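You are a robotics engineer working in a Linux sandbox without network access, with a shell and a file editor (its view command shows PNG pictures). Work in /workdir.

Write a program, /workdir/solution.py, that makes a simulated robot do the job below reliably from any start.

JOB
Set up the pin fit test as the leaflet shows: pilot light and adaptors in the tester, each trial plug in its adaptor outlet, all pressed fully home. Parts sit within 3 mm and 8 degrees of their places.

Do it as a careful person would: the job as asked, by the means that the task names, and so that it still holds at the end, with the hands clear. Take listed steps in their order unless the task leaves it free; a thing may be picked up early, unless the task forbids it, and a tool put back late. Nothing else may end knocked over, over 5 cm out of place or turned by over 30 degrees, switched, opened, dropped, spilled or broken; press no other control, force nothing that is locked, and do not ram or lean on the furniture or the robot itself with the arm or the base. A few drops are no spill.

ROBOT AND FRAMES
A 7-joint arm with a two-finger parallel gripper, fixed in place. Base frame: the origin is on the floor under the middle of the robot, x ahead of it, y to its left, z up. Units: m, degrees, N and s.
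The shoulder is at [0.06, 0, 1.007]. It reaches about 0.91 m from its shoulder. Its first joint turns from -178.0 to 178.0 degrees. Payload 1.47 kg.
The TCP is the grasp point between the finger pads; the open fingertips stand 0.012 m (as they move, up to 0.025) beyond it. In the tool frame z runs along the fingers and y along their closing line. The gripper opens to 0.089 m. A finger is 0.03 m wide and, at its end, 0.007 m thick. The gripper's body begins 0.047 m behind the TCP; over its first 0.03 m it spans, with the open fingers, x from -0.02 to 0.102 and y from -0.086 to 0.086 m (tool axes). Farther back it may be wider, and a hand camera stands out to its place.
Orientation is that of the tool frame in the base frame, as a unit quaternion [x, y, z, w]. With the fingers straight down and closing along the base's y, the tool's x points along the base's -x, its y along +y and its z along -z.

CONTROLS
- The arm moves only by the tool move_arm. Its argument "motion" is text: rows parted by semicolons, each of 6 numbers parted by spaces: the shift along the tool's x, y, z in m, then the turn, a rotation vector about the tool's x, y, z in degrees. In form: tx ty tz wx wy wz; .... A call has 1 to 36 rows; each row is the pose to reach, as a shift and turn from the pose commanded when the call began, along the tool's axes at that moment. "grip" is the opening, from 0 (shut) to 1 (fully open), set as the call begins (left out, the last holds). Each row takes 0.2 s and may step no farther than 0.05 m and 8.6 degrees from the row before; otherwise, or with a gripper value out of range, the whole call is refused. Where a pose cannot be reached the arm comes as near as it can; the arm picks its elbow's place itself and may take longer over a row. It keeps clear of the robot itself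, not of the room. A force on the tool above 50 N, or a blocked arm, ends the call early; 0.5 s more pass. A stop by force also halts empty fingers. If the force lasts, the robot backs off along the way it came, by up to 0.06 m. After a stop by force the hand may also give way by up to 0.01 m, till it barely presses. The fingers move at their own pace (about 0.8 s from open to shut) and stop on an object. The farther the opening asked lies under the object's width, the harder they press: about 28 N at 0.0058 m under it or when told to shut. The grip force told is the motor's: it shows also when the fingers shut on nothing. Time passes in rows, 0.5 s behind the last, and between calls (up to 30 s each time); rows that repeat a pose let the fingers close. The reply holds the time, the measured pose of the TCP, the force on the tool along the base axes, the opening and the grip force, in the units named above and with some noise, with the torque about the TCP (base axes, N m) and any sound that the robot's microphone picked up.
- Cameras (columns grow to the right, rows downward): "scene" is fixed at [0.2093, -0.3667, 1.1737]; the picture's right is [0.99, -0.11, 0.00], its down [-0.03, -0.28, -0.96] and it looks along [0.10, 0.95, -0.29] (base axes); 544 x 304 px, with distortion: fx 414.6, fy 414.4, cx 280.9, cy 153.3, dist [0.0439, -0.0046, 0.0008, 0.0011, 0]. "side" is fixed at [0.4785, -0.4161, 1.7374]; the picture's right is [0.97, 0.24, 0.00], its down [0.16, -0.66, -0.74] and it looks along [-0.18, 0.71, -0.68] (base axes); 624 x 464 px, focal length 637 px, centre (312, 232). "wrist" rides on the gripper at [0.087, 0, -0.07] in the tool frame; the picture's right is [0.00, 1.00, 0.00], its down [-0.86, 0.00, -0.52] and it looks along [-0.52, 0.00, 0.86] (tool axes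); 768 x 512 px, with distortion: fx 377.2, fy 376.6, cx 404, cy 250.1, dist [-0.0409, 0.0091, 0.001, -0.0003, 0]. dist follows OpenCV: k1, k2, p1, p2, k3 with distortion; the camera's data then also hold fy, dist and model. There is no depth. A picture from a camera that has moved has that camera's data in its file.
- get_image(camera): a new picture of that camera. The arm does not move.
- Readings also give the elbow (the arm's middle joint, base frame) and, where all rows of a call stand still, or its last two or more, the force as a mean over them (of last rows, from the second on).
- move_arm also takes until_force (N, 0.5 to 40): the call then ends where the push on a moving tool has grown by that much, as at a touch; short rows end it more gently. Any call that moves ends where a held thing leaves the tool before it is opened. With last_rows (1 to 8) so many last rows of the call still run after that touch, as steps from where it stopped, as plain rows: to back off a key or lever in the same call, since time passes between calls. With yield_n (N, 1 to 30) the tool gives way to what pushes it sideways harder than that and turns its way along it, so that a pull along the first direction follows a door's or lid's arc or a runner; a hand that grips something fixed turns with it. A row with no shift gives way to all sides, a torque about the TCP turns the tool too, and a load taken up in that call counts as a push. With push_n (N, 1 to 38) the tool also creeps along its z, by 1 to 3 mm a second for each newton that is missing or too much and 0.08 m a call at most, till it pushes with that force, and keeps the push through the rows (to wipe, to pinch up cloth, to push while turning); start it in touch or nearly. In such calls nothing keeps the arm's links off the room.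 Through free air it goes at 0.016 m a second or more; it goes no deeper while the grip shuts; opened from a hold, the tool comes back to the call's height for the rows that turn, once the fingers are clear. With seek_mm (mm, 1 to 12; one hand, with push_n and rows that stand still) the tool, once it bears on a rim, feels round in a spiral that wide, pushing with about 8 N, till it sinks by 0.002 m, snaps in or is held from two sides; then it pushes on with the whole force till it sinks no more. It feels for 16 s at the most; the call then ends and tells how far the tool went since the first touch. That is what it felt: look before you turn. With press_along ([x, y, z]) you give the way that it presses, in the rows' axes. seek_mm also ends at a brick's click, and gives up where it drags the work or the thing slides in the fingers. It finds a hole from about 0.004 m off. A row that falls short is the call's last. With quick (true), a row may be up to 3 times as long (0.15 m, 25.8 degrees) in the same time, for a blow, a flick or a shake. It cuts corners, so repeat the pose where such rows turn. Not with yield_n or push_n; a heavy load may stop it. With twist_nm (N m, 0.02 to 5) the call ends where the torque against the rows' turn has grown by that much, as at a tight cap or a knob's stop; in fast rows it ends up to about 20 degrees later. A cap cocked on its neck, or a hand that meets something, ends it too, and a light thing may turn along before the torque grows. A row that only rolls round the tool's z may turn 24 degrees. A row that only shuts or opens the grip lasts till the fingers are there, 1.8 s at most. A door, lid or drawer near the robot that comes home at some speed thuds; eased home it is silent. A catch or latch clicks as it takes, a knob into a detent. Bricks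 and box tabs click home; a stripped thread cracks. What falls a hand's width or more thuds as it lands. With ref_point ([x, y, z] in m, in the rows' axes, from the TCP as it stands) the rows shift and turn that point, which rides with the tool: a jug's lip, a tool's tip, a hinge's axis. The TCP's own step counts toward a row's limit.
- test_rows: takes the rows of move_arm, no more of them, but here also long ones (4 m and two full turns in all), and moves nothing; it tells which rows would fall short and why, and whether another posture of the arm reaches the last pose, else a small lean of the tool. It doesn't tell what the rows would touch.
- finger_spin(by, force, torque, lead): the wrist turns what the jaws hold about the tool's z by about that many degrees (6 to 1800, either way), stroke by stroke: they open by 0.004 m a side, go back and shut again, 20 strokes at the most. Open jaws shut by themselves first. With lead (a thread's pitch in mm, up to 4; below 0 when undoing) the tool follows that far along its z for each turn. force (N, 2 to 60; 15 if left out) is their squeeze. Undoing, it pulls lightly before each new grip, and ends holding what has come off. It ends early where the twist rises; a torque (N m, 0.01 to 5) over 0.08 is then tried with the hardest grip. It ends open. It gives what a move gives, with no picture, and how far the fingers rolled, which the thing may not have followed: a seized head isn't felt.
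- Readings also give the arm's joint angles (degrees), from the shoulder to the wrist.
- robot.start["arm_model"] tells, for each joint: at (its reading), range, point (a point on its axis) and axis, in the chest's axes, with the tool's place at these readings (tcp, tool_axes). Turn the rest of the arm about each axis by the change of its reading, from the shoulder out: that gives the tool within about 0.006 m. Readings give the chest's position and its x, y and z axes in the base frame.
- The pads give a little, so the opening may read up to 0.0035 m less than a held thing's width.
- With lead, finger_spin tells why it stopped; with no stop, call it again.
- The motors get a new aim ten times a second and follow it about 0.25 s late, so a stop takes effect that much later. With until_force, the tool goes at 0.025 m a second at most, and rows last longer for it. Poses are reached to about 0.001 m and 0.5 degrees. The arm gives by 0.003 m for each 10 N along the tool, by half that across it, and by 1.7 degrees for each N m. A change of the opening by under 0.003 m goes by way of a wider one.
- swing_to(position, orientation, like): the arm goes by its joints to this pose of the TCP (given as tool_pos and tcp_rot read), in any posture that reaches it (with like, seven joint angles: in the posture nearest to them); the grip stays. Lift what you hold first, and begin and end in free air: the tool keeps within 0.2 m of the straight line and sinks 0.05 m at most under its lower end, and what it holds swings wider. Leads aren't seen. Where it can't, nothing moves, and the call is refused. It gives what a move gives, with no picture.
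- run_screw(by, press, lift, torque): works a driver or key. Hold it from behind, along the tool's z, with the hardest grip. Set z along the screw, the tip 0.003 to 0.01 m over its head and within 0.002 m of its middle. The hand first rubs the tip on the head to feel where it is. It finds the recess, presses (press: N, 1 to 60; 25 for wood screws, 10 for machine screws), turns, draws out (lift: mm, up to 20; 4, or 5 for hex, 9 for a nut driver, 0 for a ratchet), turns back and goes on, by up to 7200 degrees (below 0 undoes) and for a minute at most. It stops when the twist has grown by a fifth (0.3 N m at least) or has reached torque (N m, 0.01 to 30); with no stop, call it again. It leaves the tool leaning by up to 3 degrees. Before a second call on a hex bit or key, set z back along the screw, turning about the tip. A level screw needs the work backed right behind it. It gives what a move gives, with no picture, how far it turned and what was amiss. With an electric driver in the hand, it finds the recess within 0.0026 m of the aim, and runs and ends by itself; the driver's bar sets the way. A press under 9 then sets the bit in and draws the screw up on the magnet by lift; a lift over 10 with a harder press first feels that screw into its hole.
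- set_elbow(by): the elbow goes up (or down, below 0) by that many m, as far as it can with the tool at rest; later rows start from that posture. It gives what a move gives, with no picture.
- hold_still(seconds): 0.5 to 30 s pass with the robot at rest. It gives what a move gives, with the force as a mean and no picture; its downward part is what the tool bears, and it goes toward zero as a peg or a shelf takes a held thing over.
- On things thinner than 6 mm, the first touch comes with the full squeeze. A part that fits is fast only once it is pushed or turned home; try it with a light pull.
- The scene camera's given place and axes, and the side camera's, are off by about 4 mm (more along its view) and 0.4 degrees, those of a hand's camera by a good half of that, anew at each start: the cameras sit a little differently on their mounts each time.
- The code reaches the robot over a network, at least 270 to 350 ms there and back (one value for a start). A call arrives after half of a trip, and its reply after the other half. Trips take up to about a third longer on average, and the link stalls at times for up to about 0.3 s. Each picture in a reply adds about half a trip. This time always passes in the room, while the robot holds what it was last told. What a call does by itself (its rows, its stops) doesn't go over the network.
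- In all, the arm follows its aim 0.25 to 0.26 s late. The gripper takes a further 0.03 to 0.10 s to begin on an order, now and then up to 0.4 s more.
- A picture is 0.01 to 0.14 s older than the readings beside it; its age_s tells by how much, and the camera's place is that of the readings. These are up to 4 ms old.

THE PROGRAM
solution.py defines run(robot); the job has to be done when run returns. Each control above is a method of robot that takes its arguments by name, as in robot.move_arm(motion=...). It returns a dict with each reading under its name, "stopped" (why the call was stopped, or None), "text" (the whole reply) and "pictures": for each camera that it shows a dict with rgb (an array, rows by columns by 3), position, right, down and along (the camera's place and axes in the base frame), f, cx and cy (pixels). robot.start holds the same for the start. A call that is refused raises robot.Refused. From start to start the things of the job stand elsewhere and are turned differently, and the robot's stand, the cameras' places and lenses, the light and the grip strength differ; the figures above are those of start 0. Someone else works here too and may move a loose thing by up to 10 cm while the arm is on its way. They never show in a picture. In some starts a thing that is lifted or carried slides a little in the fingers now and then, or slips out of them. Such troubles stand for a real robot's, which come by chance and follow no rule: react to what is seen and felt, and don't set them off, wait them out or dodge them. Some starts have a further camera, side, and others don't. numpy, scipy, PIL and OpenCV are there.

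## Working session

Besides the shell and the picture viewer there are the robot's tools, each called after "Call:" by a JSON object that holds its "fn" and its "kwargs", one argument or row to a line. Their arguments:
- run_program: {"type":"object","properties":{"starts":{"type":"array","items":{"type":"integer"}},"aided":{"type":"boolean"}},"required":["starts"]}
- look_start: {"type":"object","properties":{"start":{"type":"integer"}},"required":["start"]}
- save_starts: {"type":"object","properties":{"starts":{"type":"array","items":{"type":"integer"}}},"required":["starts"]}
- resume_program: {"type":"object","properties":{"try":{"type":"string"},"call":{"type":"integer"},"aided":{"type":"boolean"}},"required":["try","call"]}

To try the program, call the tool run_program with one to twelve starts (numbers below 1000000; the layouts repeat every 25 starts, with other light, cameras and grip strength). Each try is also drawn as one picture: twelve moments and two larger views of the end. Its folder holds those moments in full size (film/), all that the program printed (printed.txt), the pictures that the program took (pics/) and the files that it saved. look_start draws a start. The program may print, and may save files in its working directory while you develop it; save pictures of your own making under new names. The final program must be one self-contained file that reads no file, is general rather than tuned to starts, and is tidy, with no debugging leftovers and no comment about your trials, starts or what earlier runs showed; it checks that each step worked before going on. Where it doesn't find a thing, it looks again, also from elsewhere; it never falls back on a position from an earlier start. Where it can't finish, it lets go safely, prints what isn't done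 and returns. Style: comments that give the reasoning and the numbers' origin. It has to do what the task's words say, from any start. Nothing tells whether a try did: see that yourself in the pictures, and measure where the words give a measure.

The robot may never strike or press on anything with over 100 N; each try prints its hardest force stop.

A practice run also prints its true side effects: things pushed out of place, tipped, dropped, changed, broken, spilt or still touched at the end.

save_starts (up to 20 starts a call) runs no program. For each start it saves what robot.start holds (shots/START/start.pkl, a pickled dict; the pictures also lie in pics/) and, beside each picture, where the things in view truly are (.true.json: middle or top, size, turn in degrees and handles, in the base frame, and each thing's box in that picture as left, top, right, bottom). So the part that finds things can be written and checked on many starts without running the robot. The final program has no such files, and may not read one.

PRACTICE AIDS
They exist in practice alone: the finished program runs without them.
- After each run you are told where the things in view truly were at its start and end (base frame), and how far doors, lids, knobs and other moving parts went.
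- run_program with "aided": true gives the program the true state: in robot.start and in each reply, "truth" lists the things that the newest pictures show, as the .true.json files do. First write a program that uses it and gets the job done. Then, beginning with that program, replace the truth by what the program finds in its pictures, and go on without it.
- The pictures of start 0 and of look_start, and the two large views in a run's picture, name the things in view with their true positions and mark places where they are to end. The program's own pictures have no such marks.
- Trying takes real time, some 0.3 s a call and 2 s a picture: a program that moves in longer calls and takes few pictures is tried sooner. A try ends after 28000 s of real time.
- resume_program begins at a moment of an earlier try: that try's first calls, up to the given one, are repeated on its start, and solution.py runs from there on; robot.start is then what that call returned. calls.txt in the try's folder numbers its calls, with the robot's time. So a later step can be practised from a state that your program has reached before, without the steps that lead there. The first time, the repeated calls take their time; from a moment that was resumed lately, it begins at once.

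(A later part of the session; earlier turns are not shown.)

```bash
cd /workdir && cat runs/013_start0/notes.txt && echo ======= && cat runs/013_start4/notes.txt
```

```text
tester 0.81 152
tester 1259 12
fingers [-1.22  0.09 -1.03] 3e-05
== pilot light 52.0
   presence [('orange', 0.56, 0.57), ('blue', 0.55, 0.48), ('red', 0.68, 0.57)]
  plan orange outlet 28 30.0 30.0 [ -43. -145.   -4.]
   presence [('orange', 0.51, 0.57)]
   pick at [-0.2 -0.5  0.1] [-0.5 -0.4 -0. ]
   gap 27.9 of 27.8 [ 0.1  0.1 -0.3]
   in hand 0.56 0.56 [ 0.5 -0.1 -0.5] [-1.   1.  -1.7]
   touch [ 0.  -0.4 -3.9] [ 0.2 -1.2  2.9]
   in [  0.   -1.1 -11. ] [-0.4 -0.2 11.7] 
   press touch [0.5 0.7 4.6] [-0.5 -1.2  4.1]
   pressed [ 0.1 -0.   0.2] [ 0.  -0.2 28. ] snap
   eased [-0.2 -0.5  0.4] [-0.2  0.1  3.8]
== white adaptor 258.4
   presence [('white', 0.75, 0.73), ('blue', 0.51, 0.48)]
  plan white outlet 66 30.0 0.0 [-277.  -53.  -19.]
   presence [('white', 0.7, 0.73)]
   pick at [ 0.5 -0.5  0.7] [0.  0.2 0. ]
   gap 65.8 of 65.8 [ 0.  -0.   2.6]
   in hand 0.75 0.74 [-0.1  0.   1. ] [-0.   0.9  0. ]
   touch [ 0.  -0.4 -3.6] [ 2.4 -0.8  2.6]
   in [  0.5  -0.6 -10.5] [ 0.5  0.4 11.4] 
   press touch [-0.5  0.4  5.6] [-0.8 -0.   5.2]
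   pressed [-1. -0.  1.] [ 0.4  1.6 30.1] snap
   eased [-1.  -0.9  1. ] [0.4 0.6 3.7]
   seated [-0.1  0.1  0. ] [-0. -0. -0.]
== black adaptor 447.0
   presence [('black', 0.58, 0.57), ('green', 0.51, 0.49), ('yellow', 0.64, 0.51)]
  plan black outlet 36 17.0 15.0 [263.  13. -19.]
   presence [('black', 0.54, 0.57), ('green', 0.52, 0.49), ('yellow', 0.59, 0.51)]
   pick at [-0.   0.1  0.1] [-0.2 -0.2  0.5]
   gap 36.1 of 35.9 [ 0.  -0.2  0.4]
   in hand 0.68 0.68 [-0.2  0.   0.1] [-0. -0.  0.]
   touch [-0.2  0.4 -3.9] [-0.6  0.7  2.1]
   in [ -0.3  -0.1 -11.4] [ 0.2 -1.  12. ] 
   press touch [0.7 0.7 5.4] [ 0.  -0.1  5.2]
   pressed [ 0.9 -0.   0.9] [-0.2 -1.4 28.4] snap
   eased [ 0.3 -1.1  0.8] [-0.2  0.4  4.8]
   seated [-0.   0.2  0. ] [ 0.   0.  -0.4]
== blue plug 616.5
   presence [('blue', 0.65, 0.62), ('red', 0.66, 0.57)]
  plan blue ground 27 23.0 23.0 [-105.  -80.  -28.]
   presence [('blue', 0.61, 0.62)]
   pick at [-0.2  0.   0.4] [ 0.4  0.1 -0.8]
   gap 27.8 of 27.3 [-0.1  0.   0.6]
   in hand 0.58 0.58 [ 0.1 -0.  -0.3] [-0.  -1.4  0.1]
   laid [-0.2  0.7  1.5] [0.5 0.1 2.6]
   presence [('blue', 0.63, 0.61), ('yellow', 0.73, 0.51), ('red', 0.62, 0.57)]
  plan blue outlet 27 60.0 30.0 [  75. -114.  -28.]
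   presence [('blue', 0.68, 0.61), ('red', 0.57, 0.57)]
   pick at [ 0.4 -0.1  0.1] [ 0.1  0.4 -0.1]
   gap 27.5 of 27.3 [0.4 0.2 0.6]
   in hand 0.61 0.61 [ 0.3 -0.  -0.4] [-0.   0.7 -0. ]
   touch [-0.2 -0.7 -3.4] [ 0.  -1.3  2.2]
   in [ -0.6  -1.2 -10.3] [-0.1  0.1 11.3] 
   press touch [0.6 0.9 5.8] [-0.1 -0.6  5.8]
   pressed [0.7 0.4 0.8] [-0.1 -0.4 28.9] snap
   eased [0.1 0.4 1.2] [0.5 0.8 4.3]
== green plug 908.8
   presence [('green', 0.65, 0.58), ('yellow', 0.67, 0.51)]
  plan green outlet 16 0.0 0.0 [ 240. -164.  -11.]
   presence [('green', 0.63, 0.58), ('yellow', 0.69, 0.51)]
   pick at [ 0.3  0.6 -0.1] [0.1 0.7 0.1]
   gap 15.8 of 15.7 [-0.2  0.2  0.5]
   in hand 0.5 0.5 [-0.1  0.  -0.4] [0.  0.2 0. ]
   touch [ 0.3 -0.1 -3.6] [ 0.4 -0.4  2.8]
   in [  0.1  -0.2 -10.4] [-0.1 -0.4 11.5] 
   press touch [0.7 0.5 5.6] [-0.2 -0.6  6. ]
   pressed [-0.  -0.5  0.5] [ 0.6 -0.6 29.2] snap
   eased [-1.5 -1.6  1.4] [-0.3  0.1  4.7]
== yellow plug 1067.6
   presence [('yellow', 0.77, 0.6)]
  plan yellow hole 27 8.0 83.0 [150. -66. -28.]
   presence [('yellow', 0.64, 0.6)]
   pick at [ 0.4 -0.1 -0.3] [-0.5 -0.2 -0.4]
   gap 27.6 of 27.3 [-0.1 -0.1 -0.1]
   no way True
no free way for the arm
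   no way True
no free way for the arm
   in hand 0.64 0.64 [ 0.4 -0.   0.4] [0.  0.4 0. ]
   touch [ 0.4  0.2 -4.4] [ 0.3 -0.   0.2]
   in [ -0.8   0.3 -13.3] [ 0.7 -0.2  0. ] 
   presence [('yellow', 0.72, 0.7), ('red', 0.65, 0.57)]
  plan yellow outlet 27 7.0 7.0 [-190.  -20.    4.]
   presence [('yellow', 0.49, 0.7)]
   pick at [ 0.2  0.2 -0.3] [-0.5  0.2  0.5]
   gap 27.6 of 27.3 [-0.1 -0.   0.2]
   in hand 0.52 0.52 [-0.   0.1 -0.1] [0.  0.4 0. ]
   touch [ 0.1 -0.1 -3. ] [ 1.  -0.6  2.7]
   in [  0.5  -0.3 -10.1] [-0.1 -0.3 10.6] 
   press touch [-0.1  0.1  5.9] [-0.1 -0.8  5.6]
   pressed [-0.1 -1.2  0.7] [-0.7 -0.3 29.3] snap
   eased [-0.3 -0.8  1. ] [-0.1  0.4  3.9]
== red plug 1372.7
   presence [('red', 0.63, 0.62)]
  plan red outlet 27 0.0 0.0 [-110. -164.  -11.]
   presence [('red', 0.6, 0.62)]
   pick at [ 0.  -0.  -0.1] [ 0.3 -0.3  0.2]
   gap 27.4 of 27.3 [-0.1  0.3 -0. ]
   in hand 0.62 0.62 [-0.4 -0.  -0.3] [-0.1 -0.3  0. ]
   touch [ 0.1 -0.  -3.4] [-0.2 -0.9  2.9]
   in [ -0.1  -0.5 -10.3] [-0.   0.1 11.2] 
   press touch [1.  0.2 5.8] [-0.2 -0.6  6.2]
   pressed [ 0.3 -0.2  0.6] [-0.5 -1.  29.8] snap
   eased [-0.3 -1.2  1.3] [0.4 0.4 5. ]
   final [0.33, 0.47, 0.61, 0.66, 0.68]
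=======
tester 0.82 152
tester 1183 12
fingers [ 0.38 -0.22  0.02] 0.00018
== pilot light 54.4
   presence [('orange', 0.62, 0.54), ('white', 0.68, 0.6), ('blue', 0.51, 0.46)]
  plan orange outlet 28 31.0 30.0 [-224. -169.  -16.]
   presence [('orange', 0.42, 0.54), ('white', 0.66, 0.6), ('red', 0.46, 0.48)]
   pick at [ 0.3 -0.7 -0.2] [-0.5  0.1  0.7]
   gap 28.2 of 27.8 [-0.2 -0.1  0.1]
   in hand 0.47 0.47 [ 0.7  0.  -0.3] [ 6.1  1.2 10.3]
   touch [ 0.1 -0.5 -3.8] [-0.5 -2.7  1.6]
   in [  0.1  -0.9 -11.2] [-0.5  0.  10.7] 
   press touch [0.7 0.2 4.7] [-0.7 -0.2  4.2]
   pressed [-0.  -0.4 -0.2] [ 0.6 -0.  29. ] snap
   eased [-0.1 -0.5  0. ] [-0.3 -0.   4.9]
== white adaptor 261.4
   presence [('white', 0.72, 0.69), ('blue', 0.55, 0.46), ('red', 0.63, 0.48)]
  plan white outlet 36 3.0 15.0 [-101.  -90.  -13.]
   presence [('white', 0.83, 0.69), ('red', 0.53, 0.48)]
   pick at [-0.8  0.4 -0.1] [ 0.4 -0.1 -0.6]
   gap 36.0 of 35.9 [-0.2 -0.1  0. ]
   in hand 0.64 0.64 [-0.4  0.  -0.1] [ 0.  -0.2 -0.1]
   touch [ 0.2 -0.2 -3.4] [ 1.9 -1.6  2.4]
   in [  0.2  -0.6 -10.5] [-0.9 -0.5 11.3] 
   press touch [0.3 0.3 5.2] [-0.5  0.2  3.6]
   pressed [-0.2  0.7  0.9] [ 0.4  0.1 27.9] snap
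   eased [-0.2  0.8  0.8] [0.2 1.  3.4]
   seated [-0.2 -0.1 -0. ] [ 0.  -0.   0.1]
== black adaptor 432.4
   presence [('black', 0.65, 0.6), ('green', 0.61, 0.5), ('yellow', 0.47, 0.48)]
  plan black outlet 36 11.0 15.0 [ 258. -146.  -20.]
   presence [('black', 0.56, 0.6), ('green', 0.61, 0.5)]
   pick at [0.1 0.  0.2] [-0.6 -0.3 -0.2]
   gap 35.9 of 35.9 [-0.1 -0.2 -0.3]
   in hand 0.69 0.69 [-0.6  0.1  0.2] [-0.  -0.7  0.1]
   touch [ 0.6 -0.  -3.5] [-0.8 -0.2  1.3]
   in [ -0.5  -0.3 -10.9] [-0.8 -0.8 12.5] 
   press touch [0.6 0.5 5.1] [-1.5 -0.8  4. ]
   pressed [ 0.3 -0.1  0.7] [-0.6  0.4 28.6] snap
   eased [-0.3 -0.3  0.4] [0.8 0.6 3.4]
   seated [-0.1  0.1 -0. ] [ 0.  -0.   0.2]
== blue plug 604.3
   presence [('blue', 0.61, 0.56)]
  plan blue outlet 16 0.0 0.0 [-237.  -78.    1.]
   presence [('blue', 0.56, 0.56)]
   pick at [ 0.3 -0.4  0.5] [-0.4  0.2  0.5]
   gap 16.0 of 15.7 [ 0.6  0.4 -0. ]
swing stopped: the held thing left the tool; the commanded pose is now the measured one
looking round for the blue plug
   low fit blue plug 0.0
looking everywhere for the blue plug
   low fit blue plug 0.0
looking everywhere for the blue plug
   low fit blue plug 0.0
   low fit blue plug 0.19
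   low fit blue plug 0.16
== green plug 798.0
   presence [('green', 0.64, 0.55), ('yellow', 0.56, 0.48)]
  plan green outlet 16 8.0 7.0 [293. -22. -11.]
   presence [('green', 0.64, 0.55)]
   pick at [0.2 0.1 0.3] [ 0.4 -0.5  0.4]
   gap 16.0 of 15.7 [ 0.4  0.  -0. ]
   in hand 0.51 0.51 [0.3 0.  0.2] [ 0. -0.  0.]
   touch [ 0.2 -0.4 -3.8] [-0.9 -0.6  2.7]
   in [ -0.2  -0.7 -10.4] [-0.8 -0.6 11. ] 
   press touch [0.5 0.5 5.4] [-0.3  0.   5. ]
   pressed [0.3 0.6 0.2] [-1.  -0.6 28.5] snap
   eased [0.3 0.6 0.7] [-0.8 -0.5  4.1]
== yellow plug 969.5
   presence [('yellow', 0.62, 0.49)]
  plan yellow ground 16 1.0 0.0 [143. -60. -22.]
   presence [('yellow', 0.7, 0.49)]
   pick at [-0.   0.5  0.2] [-0.1  0.7  0.2]
   gap 15.9 of 15.7 [ 0.2  0.2 -0. ]
   in hand 0.6 0.6 [1.1 0.1 0.6] [0.  0.9 0.1]
   laid [ 0.2  0.5 -0.2] [-0.8 -0.6  4.1]
   presence [('yellow', 0.71, 0.63), ('red', 0.46, 0.48)]
  plan yellow outlet 16 68.0 22.0 [  75. -114.  -22.]
   presence [('yellow', 0.7, 0.63), ('red', 0.61, 0.48)]
   pick at [ 0.2 -0.5  0.5] [ 0.7  0.8 -0.8]
   gap 16.0 of 15.7 [-0.1 -0.2  0.4]
   in hand 0.63 0.63 [-0.2  0.2 -0.1] [ 0.  -0.8  0.1]
   touch [ 0.6 -0.4 -3.7] [ 1.3 -1.   2.8]
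   in [  1.1  -0.6 -10.1] [-0.4 -0.5 10.8] 
   press touch [0.4 0.3 5.9] [ 0.6 -0.6  5.4]
   pressed [ 0.4 -0.8  0.2] [-0.  -0.1 28.3] snap
   eased [ 0.7 -0.6  0.9] [-0.5  0.6  4.7]
== red plug 1244.7
   presence [('red', 0.67, 0.65)]
  plan red outlet 27 23.0 68.0 [ -56. -145.  -29.]
   presence [('red', 0.62, 0.65)]
   pick at [ 0.6 -0.3  0.5] [ 0.  -0.2  0.2]
   gap 27.6 of 27.3 [-0.1  0.2  0.1]
   in hand 0.56 0.56 [0.  0.  0.6] [ 0.  -0.9 -0. ]
   touch [ 0.3 -0.6 -3.6] [-0.2 -0.4  2.7]
   in [ -0.2  -0.9 -11.7] [-0.6 -1.2 12.1] 
   press touch [ 0.7 -0.1  5. ] [0.5 0.1 3.9]
   pressed [ 0.2 -0.4  0.2] [ 0.3  0.6 28.9] snap
   eased [ 0.5 -0.3  0.6] [-0.3  1.   3.7]
   final [0.37, 0.63, 0.61, 0.7]
== blue plug 1445.0
looking round for the blue plug
   low fit blue plug 0.0
looking everywhere for the blue plug
   low fit blue plug 0.0
looking everywhere for the blue plug
   low fit blue plug 0.0
   low fit blue plug 0.19
   low fit blue plug 0.17
   final [0.4, 0.61, 0.61, 0.7]
```

```bash
cd /workdir && cat runs/013_start2/notes.txt | grep -v "presence" | cut -c1-150
```

```text
tester 0.84 152
tester 1190 12
fingers [0.07 0.18 0.16] 6e-05
== pilot light 52.5
  plan orange outlet 28 21.0 22.0 [-249.    1.   -4.]
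   pick at [0.2 0.1 0.4] [ 0.4 -0.   0.8]
   gap 28.0 of 27.8 [ 0.2 -0.  -0.1]
   in hand 0.46 0.46 [ 0.4 -0.   0.2] [-0.4  0.1 -0.9]
   touch [-0.7  1.2 -4.1] [-1.   2.5  2.5]
   in [-1.   1.2 -9.4] [ 0.1 -0.   7.9] 
   press touch [0.4 0.4 5.9] [ 0.1 -1.   5.4]
   pressed [ 0.7 -1.1 -0. ] [-0.1  0.3 29.1] snap
   eased [ 0.1 -1.9 -0.1] [-0.2  0.4  4.3]
== white adaptor 270.2
  plan white outlet 66 4.0 0.0 [-152.  -41.   -5.]
   pick at [ 0.3 -0.  -0.1] [-0.1  0.2  0.9]
   gap 66.0 of 65.8 [-0.2 -0.5  0.2]
   in hand 0.73 0.73 [ 0.2  0.  -0. ] [-0.   1.1  0. ]
   touch [ 0.5 -0.2 -4. ] [ 0.3 -0.5  2.7]
   in [  0.3  -0.8 -10.4] [ 1.   0.2 11.1] 
   press touch [0.4 0.5 5. ] [-0.6  0.5  4. ]
   pressed [-0.6  0.3  0.4] [-1.2 -1.4 29.1] snap
   eased [-0.5  0.1  0.6] [ 0.  -0.5  5. ]
   seated [-0.5  0.1  0. ] [-0.  -0.  -0.3]
== black adaptor 433.1
the yellow plug may have been moved
  plan black outlet 36 15.0 15.0 [153. -56. -11.]
   pick at [-0.2  0.1  0.6] [-0.8  0.4  0.6]
   gap 35.9 of 35.9 [0.3 0.1 0.6]
   in hand 0.64 0.64 [-0.8  0.1  0.1] [ 0.  -0.6  0.1]
   touch [ 0.2 -0.2 -3.7] [-0.6 -0.3  2.5]
   in [ -0.4  -0.3 -11.4] [-0.6 -0.6 11.8] 
   press touch [0.5 0.1 5. ] [-1.3 -0.9  4.8]
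   pressed [-0.2 -0.3  0.7] [-0.5 -0.1 30.6] snap
   eased [ 0.  -0.3  0.7] [0.4 0.2 3.6]
   seated [-0.   0.1  0. ] [-0.  0. -0.]
== blue plug 604.6
drawing the blue plug into the open
  plan blue hole 27 8.0 83.0 [-140.   12.  -28.]
   pick at [ 0.4  0.3 -0.1] [0.5 0.2 0.2]
   gap 27.7 of 27.3 [0.  0.1 0.4]
   in hand 0.57 0.56 [-0.4  0.   0.6] [ 0.  -0.3  0. ]
   touch [-0.   0.3 -5.4] [ 0.4 -0.2  0.5]
   in [  0.8  -0.2 -15.7] [0.4 0.8 4.3] 
   no way False
   no way False
   no way False
   no way False
   no way False
   no way False
   no way False
   no way False
   no way False
   no way False
   no way False
   no way False
   low fit blue plug 0.0
looking round for the blue plug
   no way False
   no way False
   no way False
   no way False
   no way False
   no way False
   no way False
   no way False
   no way False
   no way False
   no way False
   no way False
   no way False
   no way False
   no way False
   no way False
   no way False
   no way False
looking everywhere for the blue plug
   no way False
   no way False
   no way False
the yellow plug may have been moved
  plan blue outlet 16 0.0 0.0 [ 150. -105.    4.]
   pick at [0.5 0.3 0.5] [ 0.7 -0.6  0.1]
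   gap 16.2 of 15.7 [-0.3 -0.2 -0.1]
   in hand 0.5 0.5 [0.2 0.  0.3] [ 0.  -0.2 -0. ]
   touch [ 0.4 -0.1 -3.5] [ 0.5 -0.8  2.5]
   in [  0.3  -0.6 -10.7] [ 0.1  0.6 11.7] 
   press touch [0.1 0.6 5.2] [ 0.1 -0.1  4. ]
   pressed [-0.2  0.1  0.3] [-0.3 -0.7 29. ] snap
   eased [0.  0.4 0.7] [-0.4 -0.1  4.2]
== green plug 1021.3
  plan green outlet 16 0.0 0.0 [ 269. -167.  -11.]
   pick at [-0.2  0.4  0.3] [ 0.8 -0.7 -0.1]
   gap 15.7 of 15.7 [-0.   0.1  0.1]
   in hand 0.51 0.51 [0. 0. 0.] [0.  0.1 0. ]
   touch [ 0.2  0.1 -3.6] [0.5 0.7 2.5]
   in [ -0.1   0.4 -10.8] [-0.3 -1.  11.9] 
   press touch [1.  0.1 5. ] [-0.2 -0.2  3.9]
   pressed [ 0.5 -0.5  0.5] [-0.8 -0.1 29.1] snap
   eased [-0.7 -1.4  0.7] [0.5 1.  3.9]
== yellow plug 1177.0
  plan yellow ground 27 1.0 0.0 [254. -86. -28.]
   pick at [ 0.5  0.2 -0.4] [0.2 0.6 0.6]
   gap 27.7 of 27.3 [ 0.2  0.  -0. ]
   in hand 0.62 0.62 [ 0.  -0.1  0.1] [-0.  -1.3 -0. ]
   laid [-0.2  0.5  0.7] [0.6 0.2 2.1]
  plan yellow outlet 27 75.0 15.0 [ -75. -115.  -28.]
   no way False
no free way for the arm
  plan yellow outlet 27 75.0 15.0 [ -75. -115.  -28.]
   no way False
no free way for the arm
  plan yellow outlet 27 75.0 15.0 [ -75. -115.  -28.]
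   no way False
no free way for the arm
  plan yellow outlet 27 75.0 15.0 [ -75. -115.  -28.]
   no way False
no free way for the arm
  plan yellow outlet 27 75.0 15.0 [ -75. -115.  -28.]
   no way False
no free way for the arm
  plan yellow outlet 27 75.0 15.0 [ -75. -115.  -28.]
   no way False
no free way for the arm
  plan yellow outlet 27 75.0 15.0 [ -75. -115.  -28.]
   no way False
no free way for the arm
  plan yellow outlet 27 75.0 15.0 [ -75. -115.  -28.]
   no way False
no free way for the arm
  plan yellow outlet 27 75.0 15.0 [ -75. -115.  -28.]
   no way False
no free way for the arm
  plan yellow outlet 27 75.0 15.0 [ -75. -115.  -28.]
   no way False
no free way for the arm
  plan yellow outlet 27 75.0 15.0 [ -75. -115.  -28.]
   no way False
no free way for the arm
== red plug 1448.2
  plan red outlet 27 7.0 7.0 [-308.  -55.  -11.]
   pick at [ 0.2  0.5 -0.2] [1.  0.8 0.5]
   gap 27.5 of 27.3 [ 0.  -0.   0.1]
   in hand 0.58 0.57 [0.1 0.  2. ] [ 0.  -0.7 -0. ]
   touch [ 0.4  0.6 -2.9] [-0.4  0.   3.8]
   in [ 0.2  0.2 -9.1] [-0.1 -0.4 11.6] 
   press touch [0.4 0.8 5.3] [ 0.  -0.4  4.5]
   pressed [-0.1  0.5  0.5] [-0.3 -0.7 28.4] snap
   eased [-0.1 -0.   1. ] [0.1 0.7 4.3]
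   final [0.33, 0.52, 0.59, 0.68]
== yellow plug 1609.5
  plan yellow outlet 27 75.0 15.0 [ -75. -115.  -28.]
   no way False
no free way for the arm
  plan yellow outlet 27 75.0 15.0 [ -75. -115.  -28.]
   no way False
no free way for the arm
  plan yellow outlet 27 75.0 15.0 [ -75. -115.  -28.]
   no way False
no free way for the arm
  plan yellow outlet 27 75.0 15.0 [ -75. -115.  -28.]
   no way False
no free way for the arm
  plan yellow outlet 27 75.0 15.0 [ -75. -115.  -28.]
   no way False
no free way for the arm
  plan yellow outlet 27 75.0 15.0 [ -75. -115.  -28.]
   no way False
no free way for the arm
  plan yellow outlet 27 75.0 15.0 [ -75. -115.  -28.]
   no way False
no free way for the arm
  plan yellow outlet 27 75.0 15.0 [ -75. -115.  -28.]
   no way False
no free way for the arm
  plan yellow outlet 27 75.0 15.0 [ -75. -115.  -28.]
   no way False
no free way for the arm
  plan yellow outlet 27 75.0 15.0 [ -75. -115.  -28.]
   no way False
no free way for the arm
  plan yellow outlet 27 75.0 15.0 [ -75. -115.  -28.]
   no way False
no free way for the arm
  plan yellow outlet 27 75.0 15.0 [ -75. -115.  -28.]
   no way False
no free way for the arm
   final [0.32, 0.53, 0.58, 0.66]
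```

```bash
cd /workdir && cat runs/013_start7/notes.txt | grep -v "presence" | cut -c1-150 | uniq -c | head -230
```

```text
      1 tester 0.76 152
      1 tester 1112 12
      1 fingers [-0.14  0.28 -0.26] 4e-05
      1 == pilot light 56.2
      1   plan orange outlet 28 31.0 30.0 [ 102. -107.   -3.]
      1    pick at [ 0.  -0.   0.2] [ 0.1 -0.2  0.3]
      1    gap 28.2 of 27.8 [ 0.2  0.1 -0.3]
      1    in hand 0.5 0.5 [-0.1 -0.1 -0.5] [-1.   0.5 -1.8]
      1    touch [-0.1  0.2 -3.7] [-1.2 -0.5  1.3]
      1    in [ -0.4  -0.5 -10.9] [-0.1 -0.7 12.5] 
      1    press touch [0.3 0.3 4.4] [-0.2 -1.1  4. ]
      1    pressed [-0.5 -0.7  0. ] [ 0.1 -1.1 28.5] snap
      1    eased [-0.4 -0.8  0.4] [-0.5 -0.3  5. ]
      1 == white adaptor 236.1
      1   plan white outlet 66 22.0 37.0 [-225.  -61.  -13.]
      1    pick at [-0.4  0.   0.4] [ 0.2 -1.1  0.6]
      1    gap 66.1 of 65.8 [0.  0.  0.1]
      1    in hand 0.67 0.67 [ 0.8 -0.   1.1] [-0.   2.3  0.1]
      1    touch [ 0.6  0.1 -3.8] [2.2 0.6 1.3]
      1    in [  0.4  -0.1 -10. ] [-0.4 -0.2 10.6] 
      1    press touch [-0.2  0.5  6.1] [-0.4 -1.   5.6]
      1    pressed [-1.  -0.5  0.7] [-0.   0.5 28.3] snap
      1    eased [-1.  -0.5  0.7] [-0.4  0.1  4.4]
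      1    seated [-0.1  0.1  0. ] [ 0.  -0.  -0.1]
      1 == black adaptor 405.8
      1   plan black outlet 66 41.0 0.0 [  -0. -161.  -13.]
      1    pick at [-0.   0.4 -0.4] [0.5 0.7 0.1]
      1    gap 66.0 of 65.8 [-0.2 -0.3  0.2]
      1    in hand 0.71 0.71 [-0.   0.1 -0. ] [0.  1.6 0. ]
      1    in hand 0.66 0.66 [-0.1  0.1  0.2] [ 0.   0.1 -0. ]
      1    touch [-0.4  0.3 -5.1] [ 0.1 -0.3  0.1]
      1    in [ -0.3  -0.1 -15.1] [-0.1 -0.7  4.9] 
      1   plan black outlet 66 1.0 0.0 [-190.   -3.   -5.]
      1    pick at [-0.   0.3 -0.6] [ 0.2 -0.   1. ]
      1    gap 66.3 of 65.8 [ 0.5 -0.4  0.1]
      1    in hand 0.48 0.48 [-0.6 -0.  -0.5] [ 0.1  0.3 -0.1]
      1    touch [ 0.5  0.1 -4.1] [-0.3  0.4  2.6]
      1    in [  0.1   0.1 -10.7] [-0.7 -0.8 11.1] 
      1    press touch [-0.4  1.1  5.9] [-1.4 -0.9  5.8]
      1    pressed [-0.8 -0.2  0.8] [ 0.4  1.  28.3] snap
      1    eased [-0.7 -0.3  0.9] [0.3 0.8 4.2]
      1    seated [0.1 0.2 0. ] [0.  0.  0.1]
      1 == blue plug 663.7
      1    low fit blue plug 0.0
      1 looking round for the blue plug
      1    low fit blue plug 0.0
      1 looking everywhere for the blue plug
      1    low fit blue plug 0.0
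      1 looking everywhere for the blue plug
      1    low fit blue plug 0.0
      1    low fit blue plug 0.19
      1    low fit blue plug 0.12
      1 == green plug 811.8
      1   plan green outlet 27 16.0 75.0 [-95. -91. -28.]
      1    pick at [-0.  -0.4  0.4] [-0.2  0.9 -0.6]
      1    gap 27.8 of 27.3 [-0.2  0.4  0.2]
      1    in hand 0.64 0.64 [0.2 0.  0.5] [0.  0.9 0. ]
      1    touch [ 0.2 -0.2 -3.4] [-0.5 -0.3  2.8]
      1    in [  0.3  -0.7 -10.5] [ 0.1 -0.7 11.4] 
      1    press touch [0.2 0.4 6.8] [-0.2 -0.9  5.6]
      1    pressed [-0.2 -1.3  1.7] [-0.1 -1.  28.8] snap
      1 stopped while pressing: stopped in row 4: the arm was blocked; the commanded pose is now the measured one
      1    press touch [0.5 0.1 2.3] [-0.8 -0.8  3.9]
      1    pressed [-0.2 -0.6  1.4] [-1.2 -1.4 29.2] 
      1 stopped while pressing: stopped in row 4: the arm was blocked; the commanded pose is now the measured one
      1    press touch [0.1 0.2 2.4] [-0.5 -1.6  5.4]
      1    pressed [-0.6 -1.   1.8] [ 0.7  0.4 29.2] 
      1 stopped while pressing: stopped in row 4: the arm was blocked; the commanded pose is now the measured one
      1    press touch [0.4 0.3 1.2] [ 0.2 -0.8  5.6]
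      1    pressed [ 0.3 -0.6  0.7] [ 0.1 -1.2 28.2] 
      1 stopped while pressing: stopped in row 4: the arm was blocked; the commanded pose is now the measured one
      1    press touch [ 0.3 -0.   2.5] [-0.7 -2.   4.9]
      1    pressed [-0.3 -0.7  2. ] [-0.4 -1.4 28.5] 
      1 stopped while pressing: stopped in row 4: the arm was blocked; the commanded pose is now the measured one
      1    press touch [0.  0.3 2.5] [-0.6 -1.   4.9]
      1    pressed [-0.4 -0.7  1.8] [-0.6 -0.4 28.9] 
      1 stopped while pressing: stopped in row 4: the arm was blocked; the commanded pose is now the measured one
      1    press touch [0.2 0.2 2.6] [ 0.1 -0.4  5.2]
      1    pressed [-0.5 -0.5  2. ] [-0.2 -0.7 28.7] 
      1 stopped while pressing: stopped in row 4: the arm was blocked; the commanded pose is now the measured one
      1    press touch [0.3 0.6 2.4] [-0.6 -1.   5.1]
      1    pressed [-0.7 -0.9  1.7] [ 0.5  0.3 28.4] 
      1 stopped while pressing: stopped in row 4: the arm was blocked; the commanded pose is now the measured one
      1    press touch [0.5 0.3 2.5] [-0.6 -1.1  5.3]
      1    pressed [-0.4 -0.8  1.8] [ 0.3 -0.7 28.8] 
      1 stopped while pressing: stopped in row 4: the arm was blocked; the commanded pose is now the measured one
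      1    press touch [0.6 0.2 2.3] [-0.4 -1.3  5. ]
      1    pressed [-0.2 -1.   1.7] [-0.5 -1.1 28.2] 
      1 stopped while pressing: stopped in row 4: the arm was blocked; the commanded pose is now the measured one
      1    press touch [-0.1  0.5  2.5] [-0.5 -0.9  5.1]
      1    pressed [-0.6 -0.5  1.9] [-0.9 -0.1 29. ] 
      1 stopped while pressing: stopped in row 4: the arm was blocked; the commanded pose is now the measured one
      1    press touch [-0.3  0.1  2.3] [-0.5 -0.9  5. ]
      1    pressed [-1.  -1.3  1.8] [ 0.5  0.7 29.4] 
      1 stopped while pressing: stopped in row 4: the arm was blocked; the commanded pose is now the measured one
      1 == yellow plug 1475.6
      1 drawing the yellow plug into the open
      1 moving the green plug out of the way
      1   plan green hole 16 15.0 15.0 [67. 18. 49.]
      1    pick at [-0.2  0.3  0.4] [-0.  -0.2  0.5]
      1    gap 16.0 of 15.7 [ 0.3 -0.9  0. ]
      1 the fingers did not get hold of the green plug
      1 the green plug may have been moved
      1 moving the green plug out of the way
      1   plan green hole 16 15.0 15.0 [68. 18. 54.]
      1    pick at [ 0.4 -0.2 -0.5] [-0.3  0.4 -0.2]
      1    gap 16.1 of 15.7 [0.8 0.  0.1]
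      1 the fingers did not get hold of the green plug
      1 moving the green plug out of the way
      1   plan green hole 16 15.0 15.0 [68. 19. 55.]
      1 the yellow plug may have been moved
      1 planning anew
      1 moving the green plug out of the way
      1   plan green hole 16 15.0 15.0 [68. 19. 55.]
      1 the yellow plug may have been moved
      1 planning anew
      1 moving the green plug out of the way
      1   plan green hole 16 15.0 15.0 [68. 19. 55.]
      1 the yellow plug may have been moved
      1 planning anew
      1 moving the green plug out of the way
      1   plan green hole 16 15.0 15.0 [68. 19. 55.]
      1    pick at [ 0.1 -0.  -0.3] [-0.1 -0.6 -0.3]
      1    gap 16.2 of 15.7 [0.2 0.  0.1]
      1    in hand 0.54 0.54 [-0.1  0.1 -0.3] [ 0.  -0.2  0. ]
      1    touch [ 0.5 -0.2 -5.3] [ 0.6 -0.8  0. ]
      1    in [  0.4   0.1 -14.9] [-0.2  0.8  3.3] pop
      1   plan yellow ground 58 15.0 15.0 [141. -13. -28.]
      1    pick at [-0.2 -0.4 -0.1] [-0.3 -0.1 -0. ]
      1    gap 58.4 of 58.3 [-0.1 -0.1  0.2]
      1    in hand 0.62 0.62 [-0.1  0.   0.3] [-0.  -1.1  0.1]
      1    laid [0.3 0.7 0.7] [ 0.2 -0.8  3.3]
      1   plan yellow outlet 27 67.0 23.0 [  75. -115.  -28.]
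      1    pick at [ 0.7 -0.1  0.1] [-0.1 -0.2 -0.3]
      1    gap 27.6 of 27.3 [-0.1  0.6  0.1]
      1    in hand 0.59 0.58 [ 0.3 -0.  -0.2] [-0.   1.7  0. ]
      1    touch [0.6 0.9 0.7] [-0.  -0.9  5.2]
      1    in [  2.2   0.9 -10.4] [ 0.   0.6 10.8] 
      1    press touch [0.6 1.2 5.6] [-0.7 -0.5  5.6]
      1    pressed [-0.   0.4  0.6] [-0.1 -1.5 29.2] snap
      1    eased [-0.4 -0.7  1.4] [0.  0.6 3.9]
      1 == red plug 2420.5
      1 the green plug may have been moved
      1   plan red outlet 16 15.0 15.0 [-195.   73.  -11.]
      1    pick at [ 0.   0.2 -0.3] [-0.5  0.4 -0.3]
      1    gap 16.2 of 15.7 [-0.1 -0.3  0. ]
      1    in hand 0.64 0.64 [0.3 0.  0. ] [-0.   1.2  0. ]
      1    touch [0.5 0.3 2.7] [-0.4 -0.6  3.3]
      1    borne [0.5 0.8 2.5] [-0.5 -0.8  8.3]
      1    sought [-0.2  1.5  0.5] [-0.3 -0.6  7.7]
      1 the red plug did not go in
      1    in hand 0.64 0.64 [-0.  0.  0.] [-0.   0.1  0. ]
      1    touch [0.3 0.7 0.9] [ 0.1 -0.   3.5]
      1    borne [0.3 0.9 0.8] [ 0.1 -0.4  6.9]
      1    sought [ 2.8  3.8 -9.7] [-0.1 -0.2  6.7]
      1    in [  2.    2.9 -10.6] [-0.2  0.4 11.5] 
      1    press touch [-0.2  1.1  5.4] [-1.1 -0.3  5.7]
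      1    pressed [-1.8  0.9  0.5] [ 0.1 -0.  28. ] snap
      1    eased [-1.3 -0.2  1.1] [0.3 0.8 4.3]
      1    final [0.11, 0.15, 0.18]
      1 == pilot light 2687.3
      1    low fit pilot light 0.0
      1 looking round for the pilot light
      1    low fit pilot light 0.07
      1 looking everywhere for the pilot light
      1    low fit pilot light 0.1
      1    low fit pilot light 0.13
      1    low fit pilot light 0.0
      1 looking everywhere for the pilot light
      2    low fit pilot light 0.09
      1    low fit pilot light 0.0
      1 == blue plug 2904.3
      1 looking round for the blue plug
      1    low fit blue plug 0.0
      1 looking everywhere for the blue plug
      1    low fit blue plug 0.0
      1 looking everywhere for the blue plug
      1    low fit blue plug 0.0
      1    low fit blue plug 0.18
      1    low fit blue plug 0.19
      1 == green plug 3050.0
      1   plan green outlet 27 7.0 8.0 [-190.  -20.    4.]
      1    pick at [-0.3  0.5 -0.2] [-0.1 -0.6  0.1]
      1    gap 27.5 of 27.3 [-0.4  0.2 -0.1]
      1    in hand 0.51 0.51 [-0.7 -0.1 -0.2] [-0.1 -0.   0. ]
      1    touch [0.4 0.1 0.6] [-0.5  0.   3. ]
      1    borne [-0.   0.3  0.6] [-0.5 -0.7  7.8]
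      1    sought [ 1.2  4.4 -9.6] [-0.2  0.1  7.2]
      1    in [  0.9   3.7 -10.3] [ 0.5  0.5 11.2] 
      1    press touch [0.6 0.4 6.3] [-0.6 -1.   6.1]
      1    pressed [-0.1  0.7  1.2] [-0.6 -0.  29.1] snap
      1 stopped while pressing: stopped in row 4: the arm was blocked; the commanded pose is now the measured one
      1 the red plug may have been moved
      1   plan green outlet 27 7.0 8.0 [67. 22. 49.]
      1    pick at [-0.4  0.5 -0.7] [ 1.  -1.6  0.6]
      1    gap 27.2 of 27.3 [ 1.   0.1 -0.2]
      1 the fingers did not get hold of the green plug
      1   plan green outlet 27 8.0 8.0 [67. 21. 54.]
      1    pick at [-0.1  0.5  0.1] [-0.5 -1.1 -1.1]
      1    gap 28.0 of 27.3 [-0.2  0.3  0. ]
      1    in hand 0.58 0.58 [-0.3 -0.   0.1] [-0.  -0.4 -0. ]
      1    touch [0.2 0.3 1.9] [0.1 0.7 3.7]
      1    borne [0.3 0.8 1.8] [-0.7 -0.6  7.2]
      1    sought [ 1.8 -3.7  1.6] [-0.1  0.2  7.9]
      1 the green plug did not go in
      1    in hand 0.59 0.59 [-0.1  0.   0.1] [-0.   0.1 -0. ]
      1    touch [ 0.1 -0.1  1.4] [-0.4  0.   3.3]
      1    borne [-0.1  0.   1.4] [-0.4 -0.2  6.8]
      1    sought [ 1.7  5.1 -9.1] [-0.4  0.1  7.1]
      1    in [ 1.8  4.8 -9.8] [-0.7 -1.2 11.6] pop
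      1    press touch [0.4 0.6 5.9] [-0.7 -0.6  5.4]
      1    pressed [0.1 0.1 0.9] [-0.3  0.1 29.1] popsnap
      1    eased [ 0.4 -0.7  1.7] [-1.  -0.6  4. ]
      1 == yellow plug 3520.5
      1   plan yellow outlet 16 1.0 0.0 [-63. -16.  49.]
      1    pick at [ 0.2 -0.3 -0.7] [ 0.   0.4 -0.6]
      1    gap 16.2 of 15.7 [ 0.1 -0.1  0.4]
      1    in hand 0.41 0.41 [-0.1  0.  -0.4] [-0.   0.8  0. ]
      1    touch [-0.2  0.5  2.8] [-0.1 -0.3  3.8]
      1    borne [-0.1  0.8  2.7] [-0.6 -0.3  7.1]
      1    sought [ 3.4  0.8 -8.8] [-0.5 -0.2  6.8]
      1    in [  3.    0.2 -10.1] [ 0.7 -0.6 10.9] pop
      1    press touch [-0.2  1.   5.6] [-0.8  0.4  5.9]
      1    pressed [-0.6  1.3  0.7] [-0.6 -1.8 29.5] popsnap
      1    eased [-0.3 -0.2  1.3] [0.1 0.2 4.1]
      1 == red plug 3677.4
      1   plan red outlet 27 0.0 0.0 [ 69. -12.  49.]
      1    pick at [0.1 0.3 0.3] [-1.3 -0.  -0.1]
      1    gap 27.8 of 27.3 [0.5 0.2 0.3]
      1    in hand 0.64 0.63 [-0.8 -0.   0.2] [-0.1  0.3  0. ]
```

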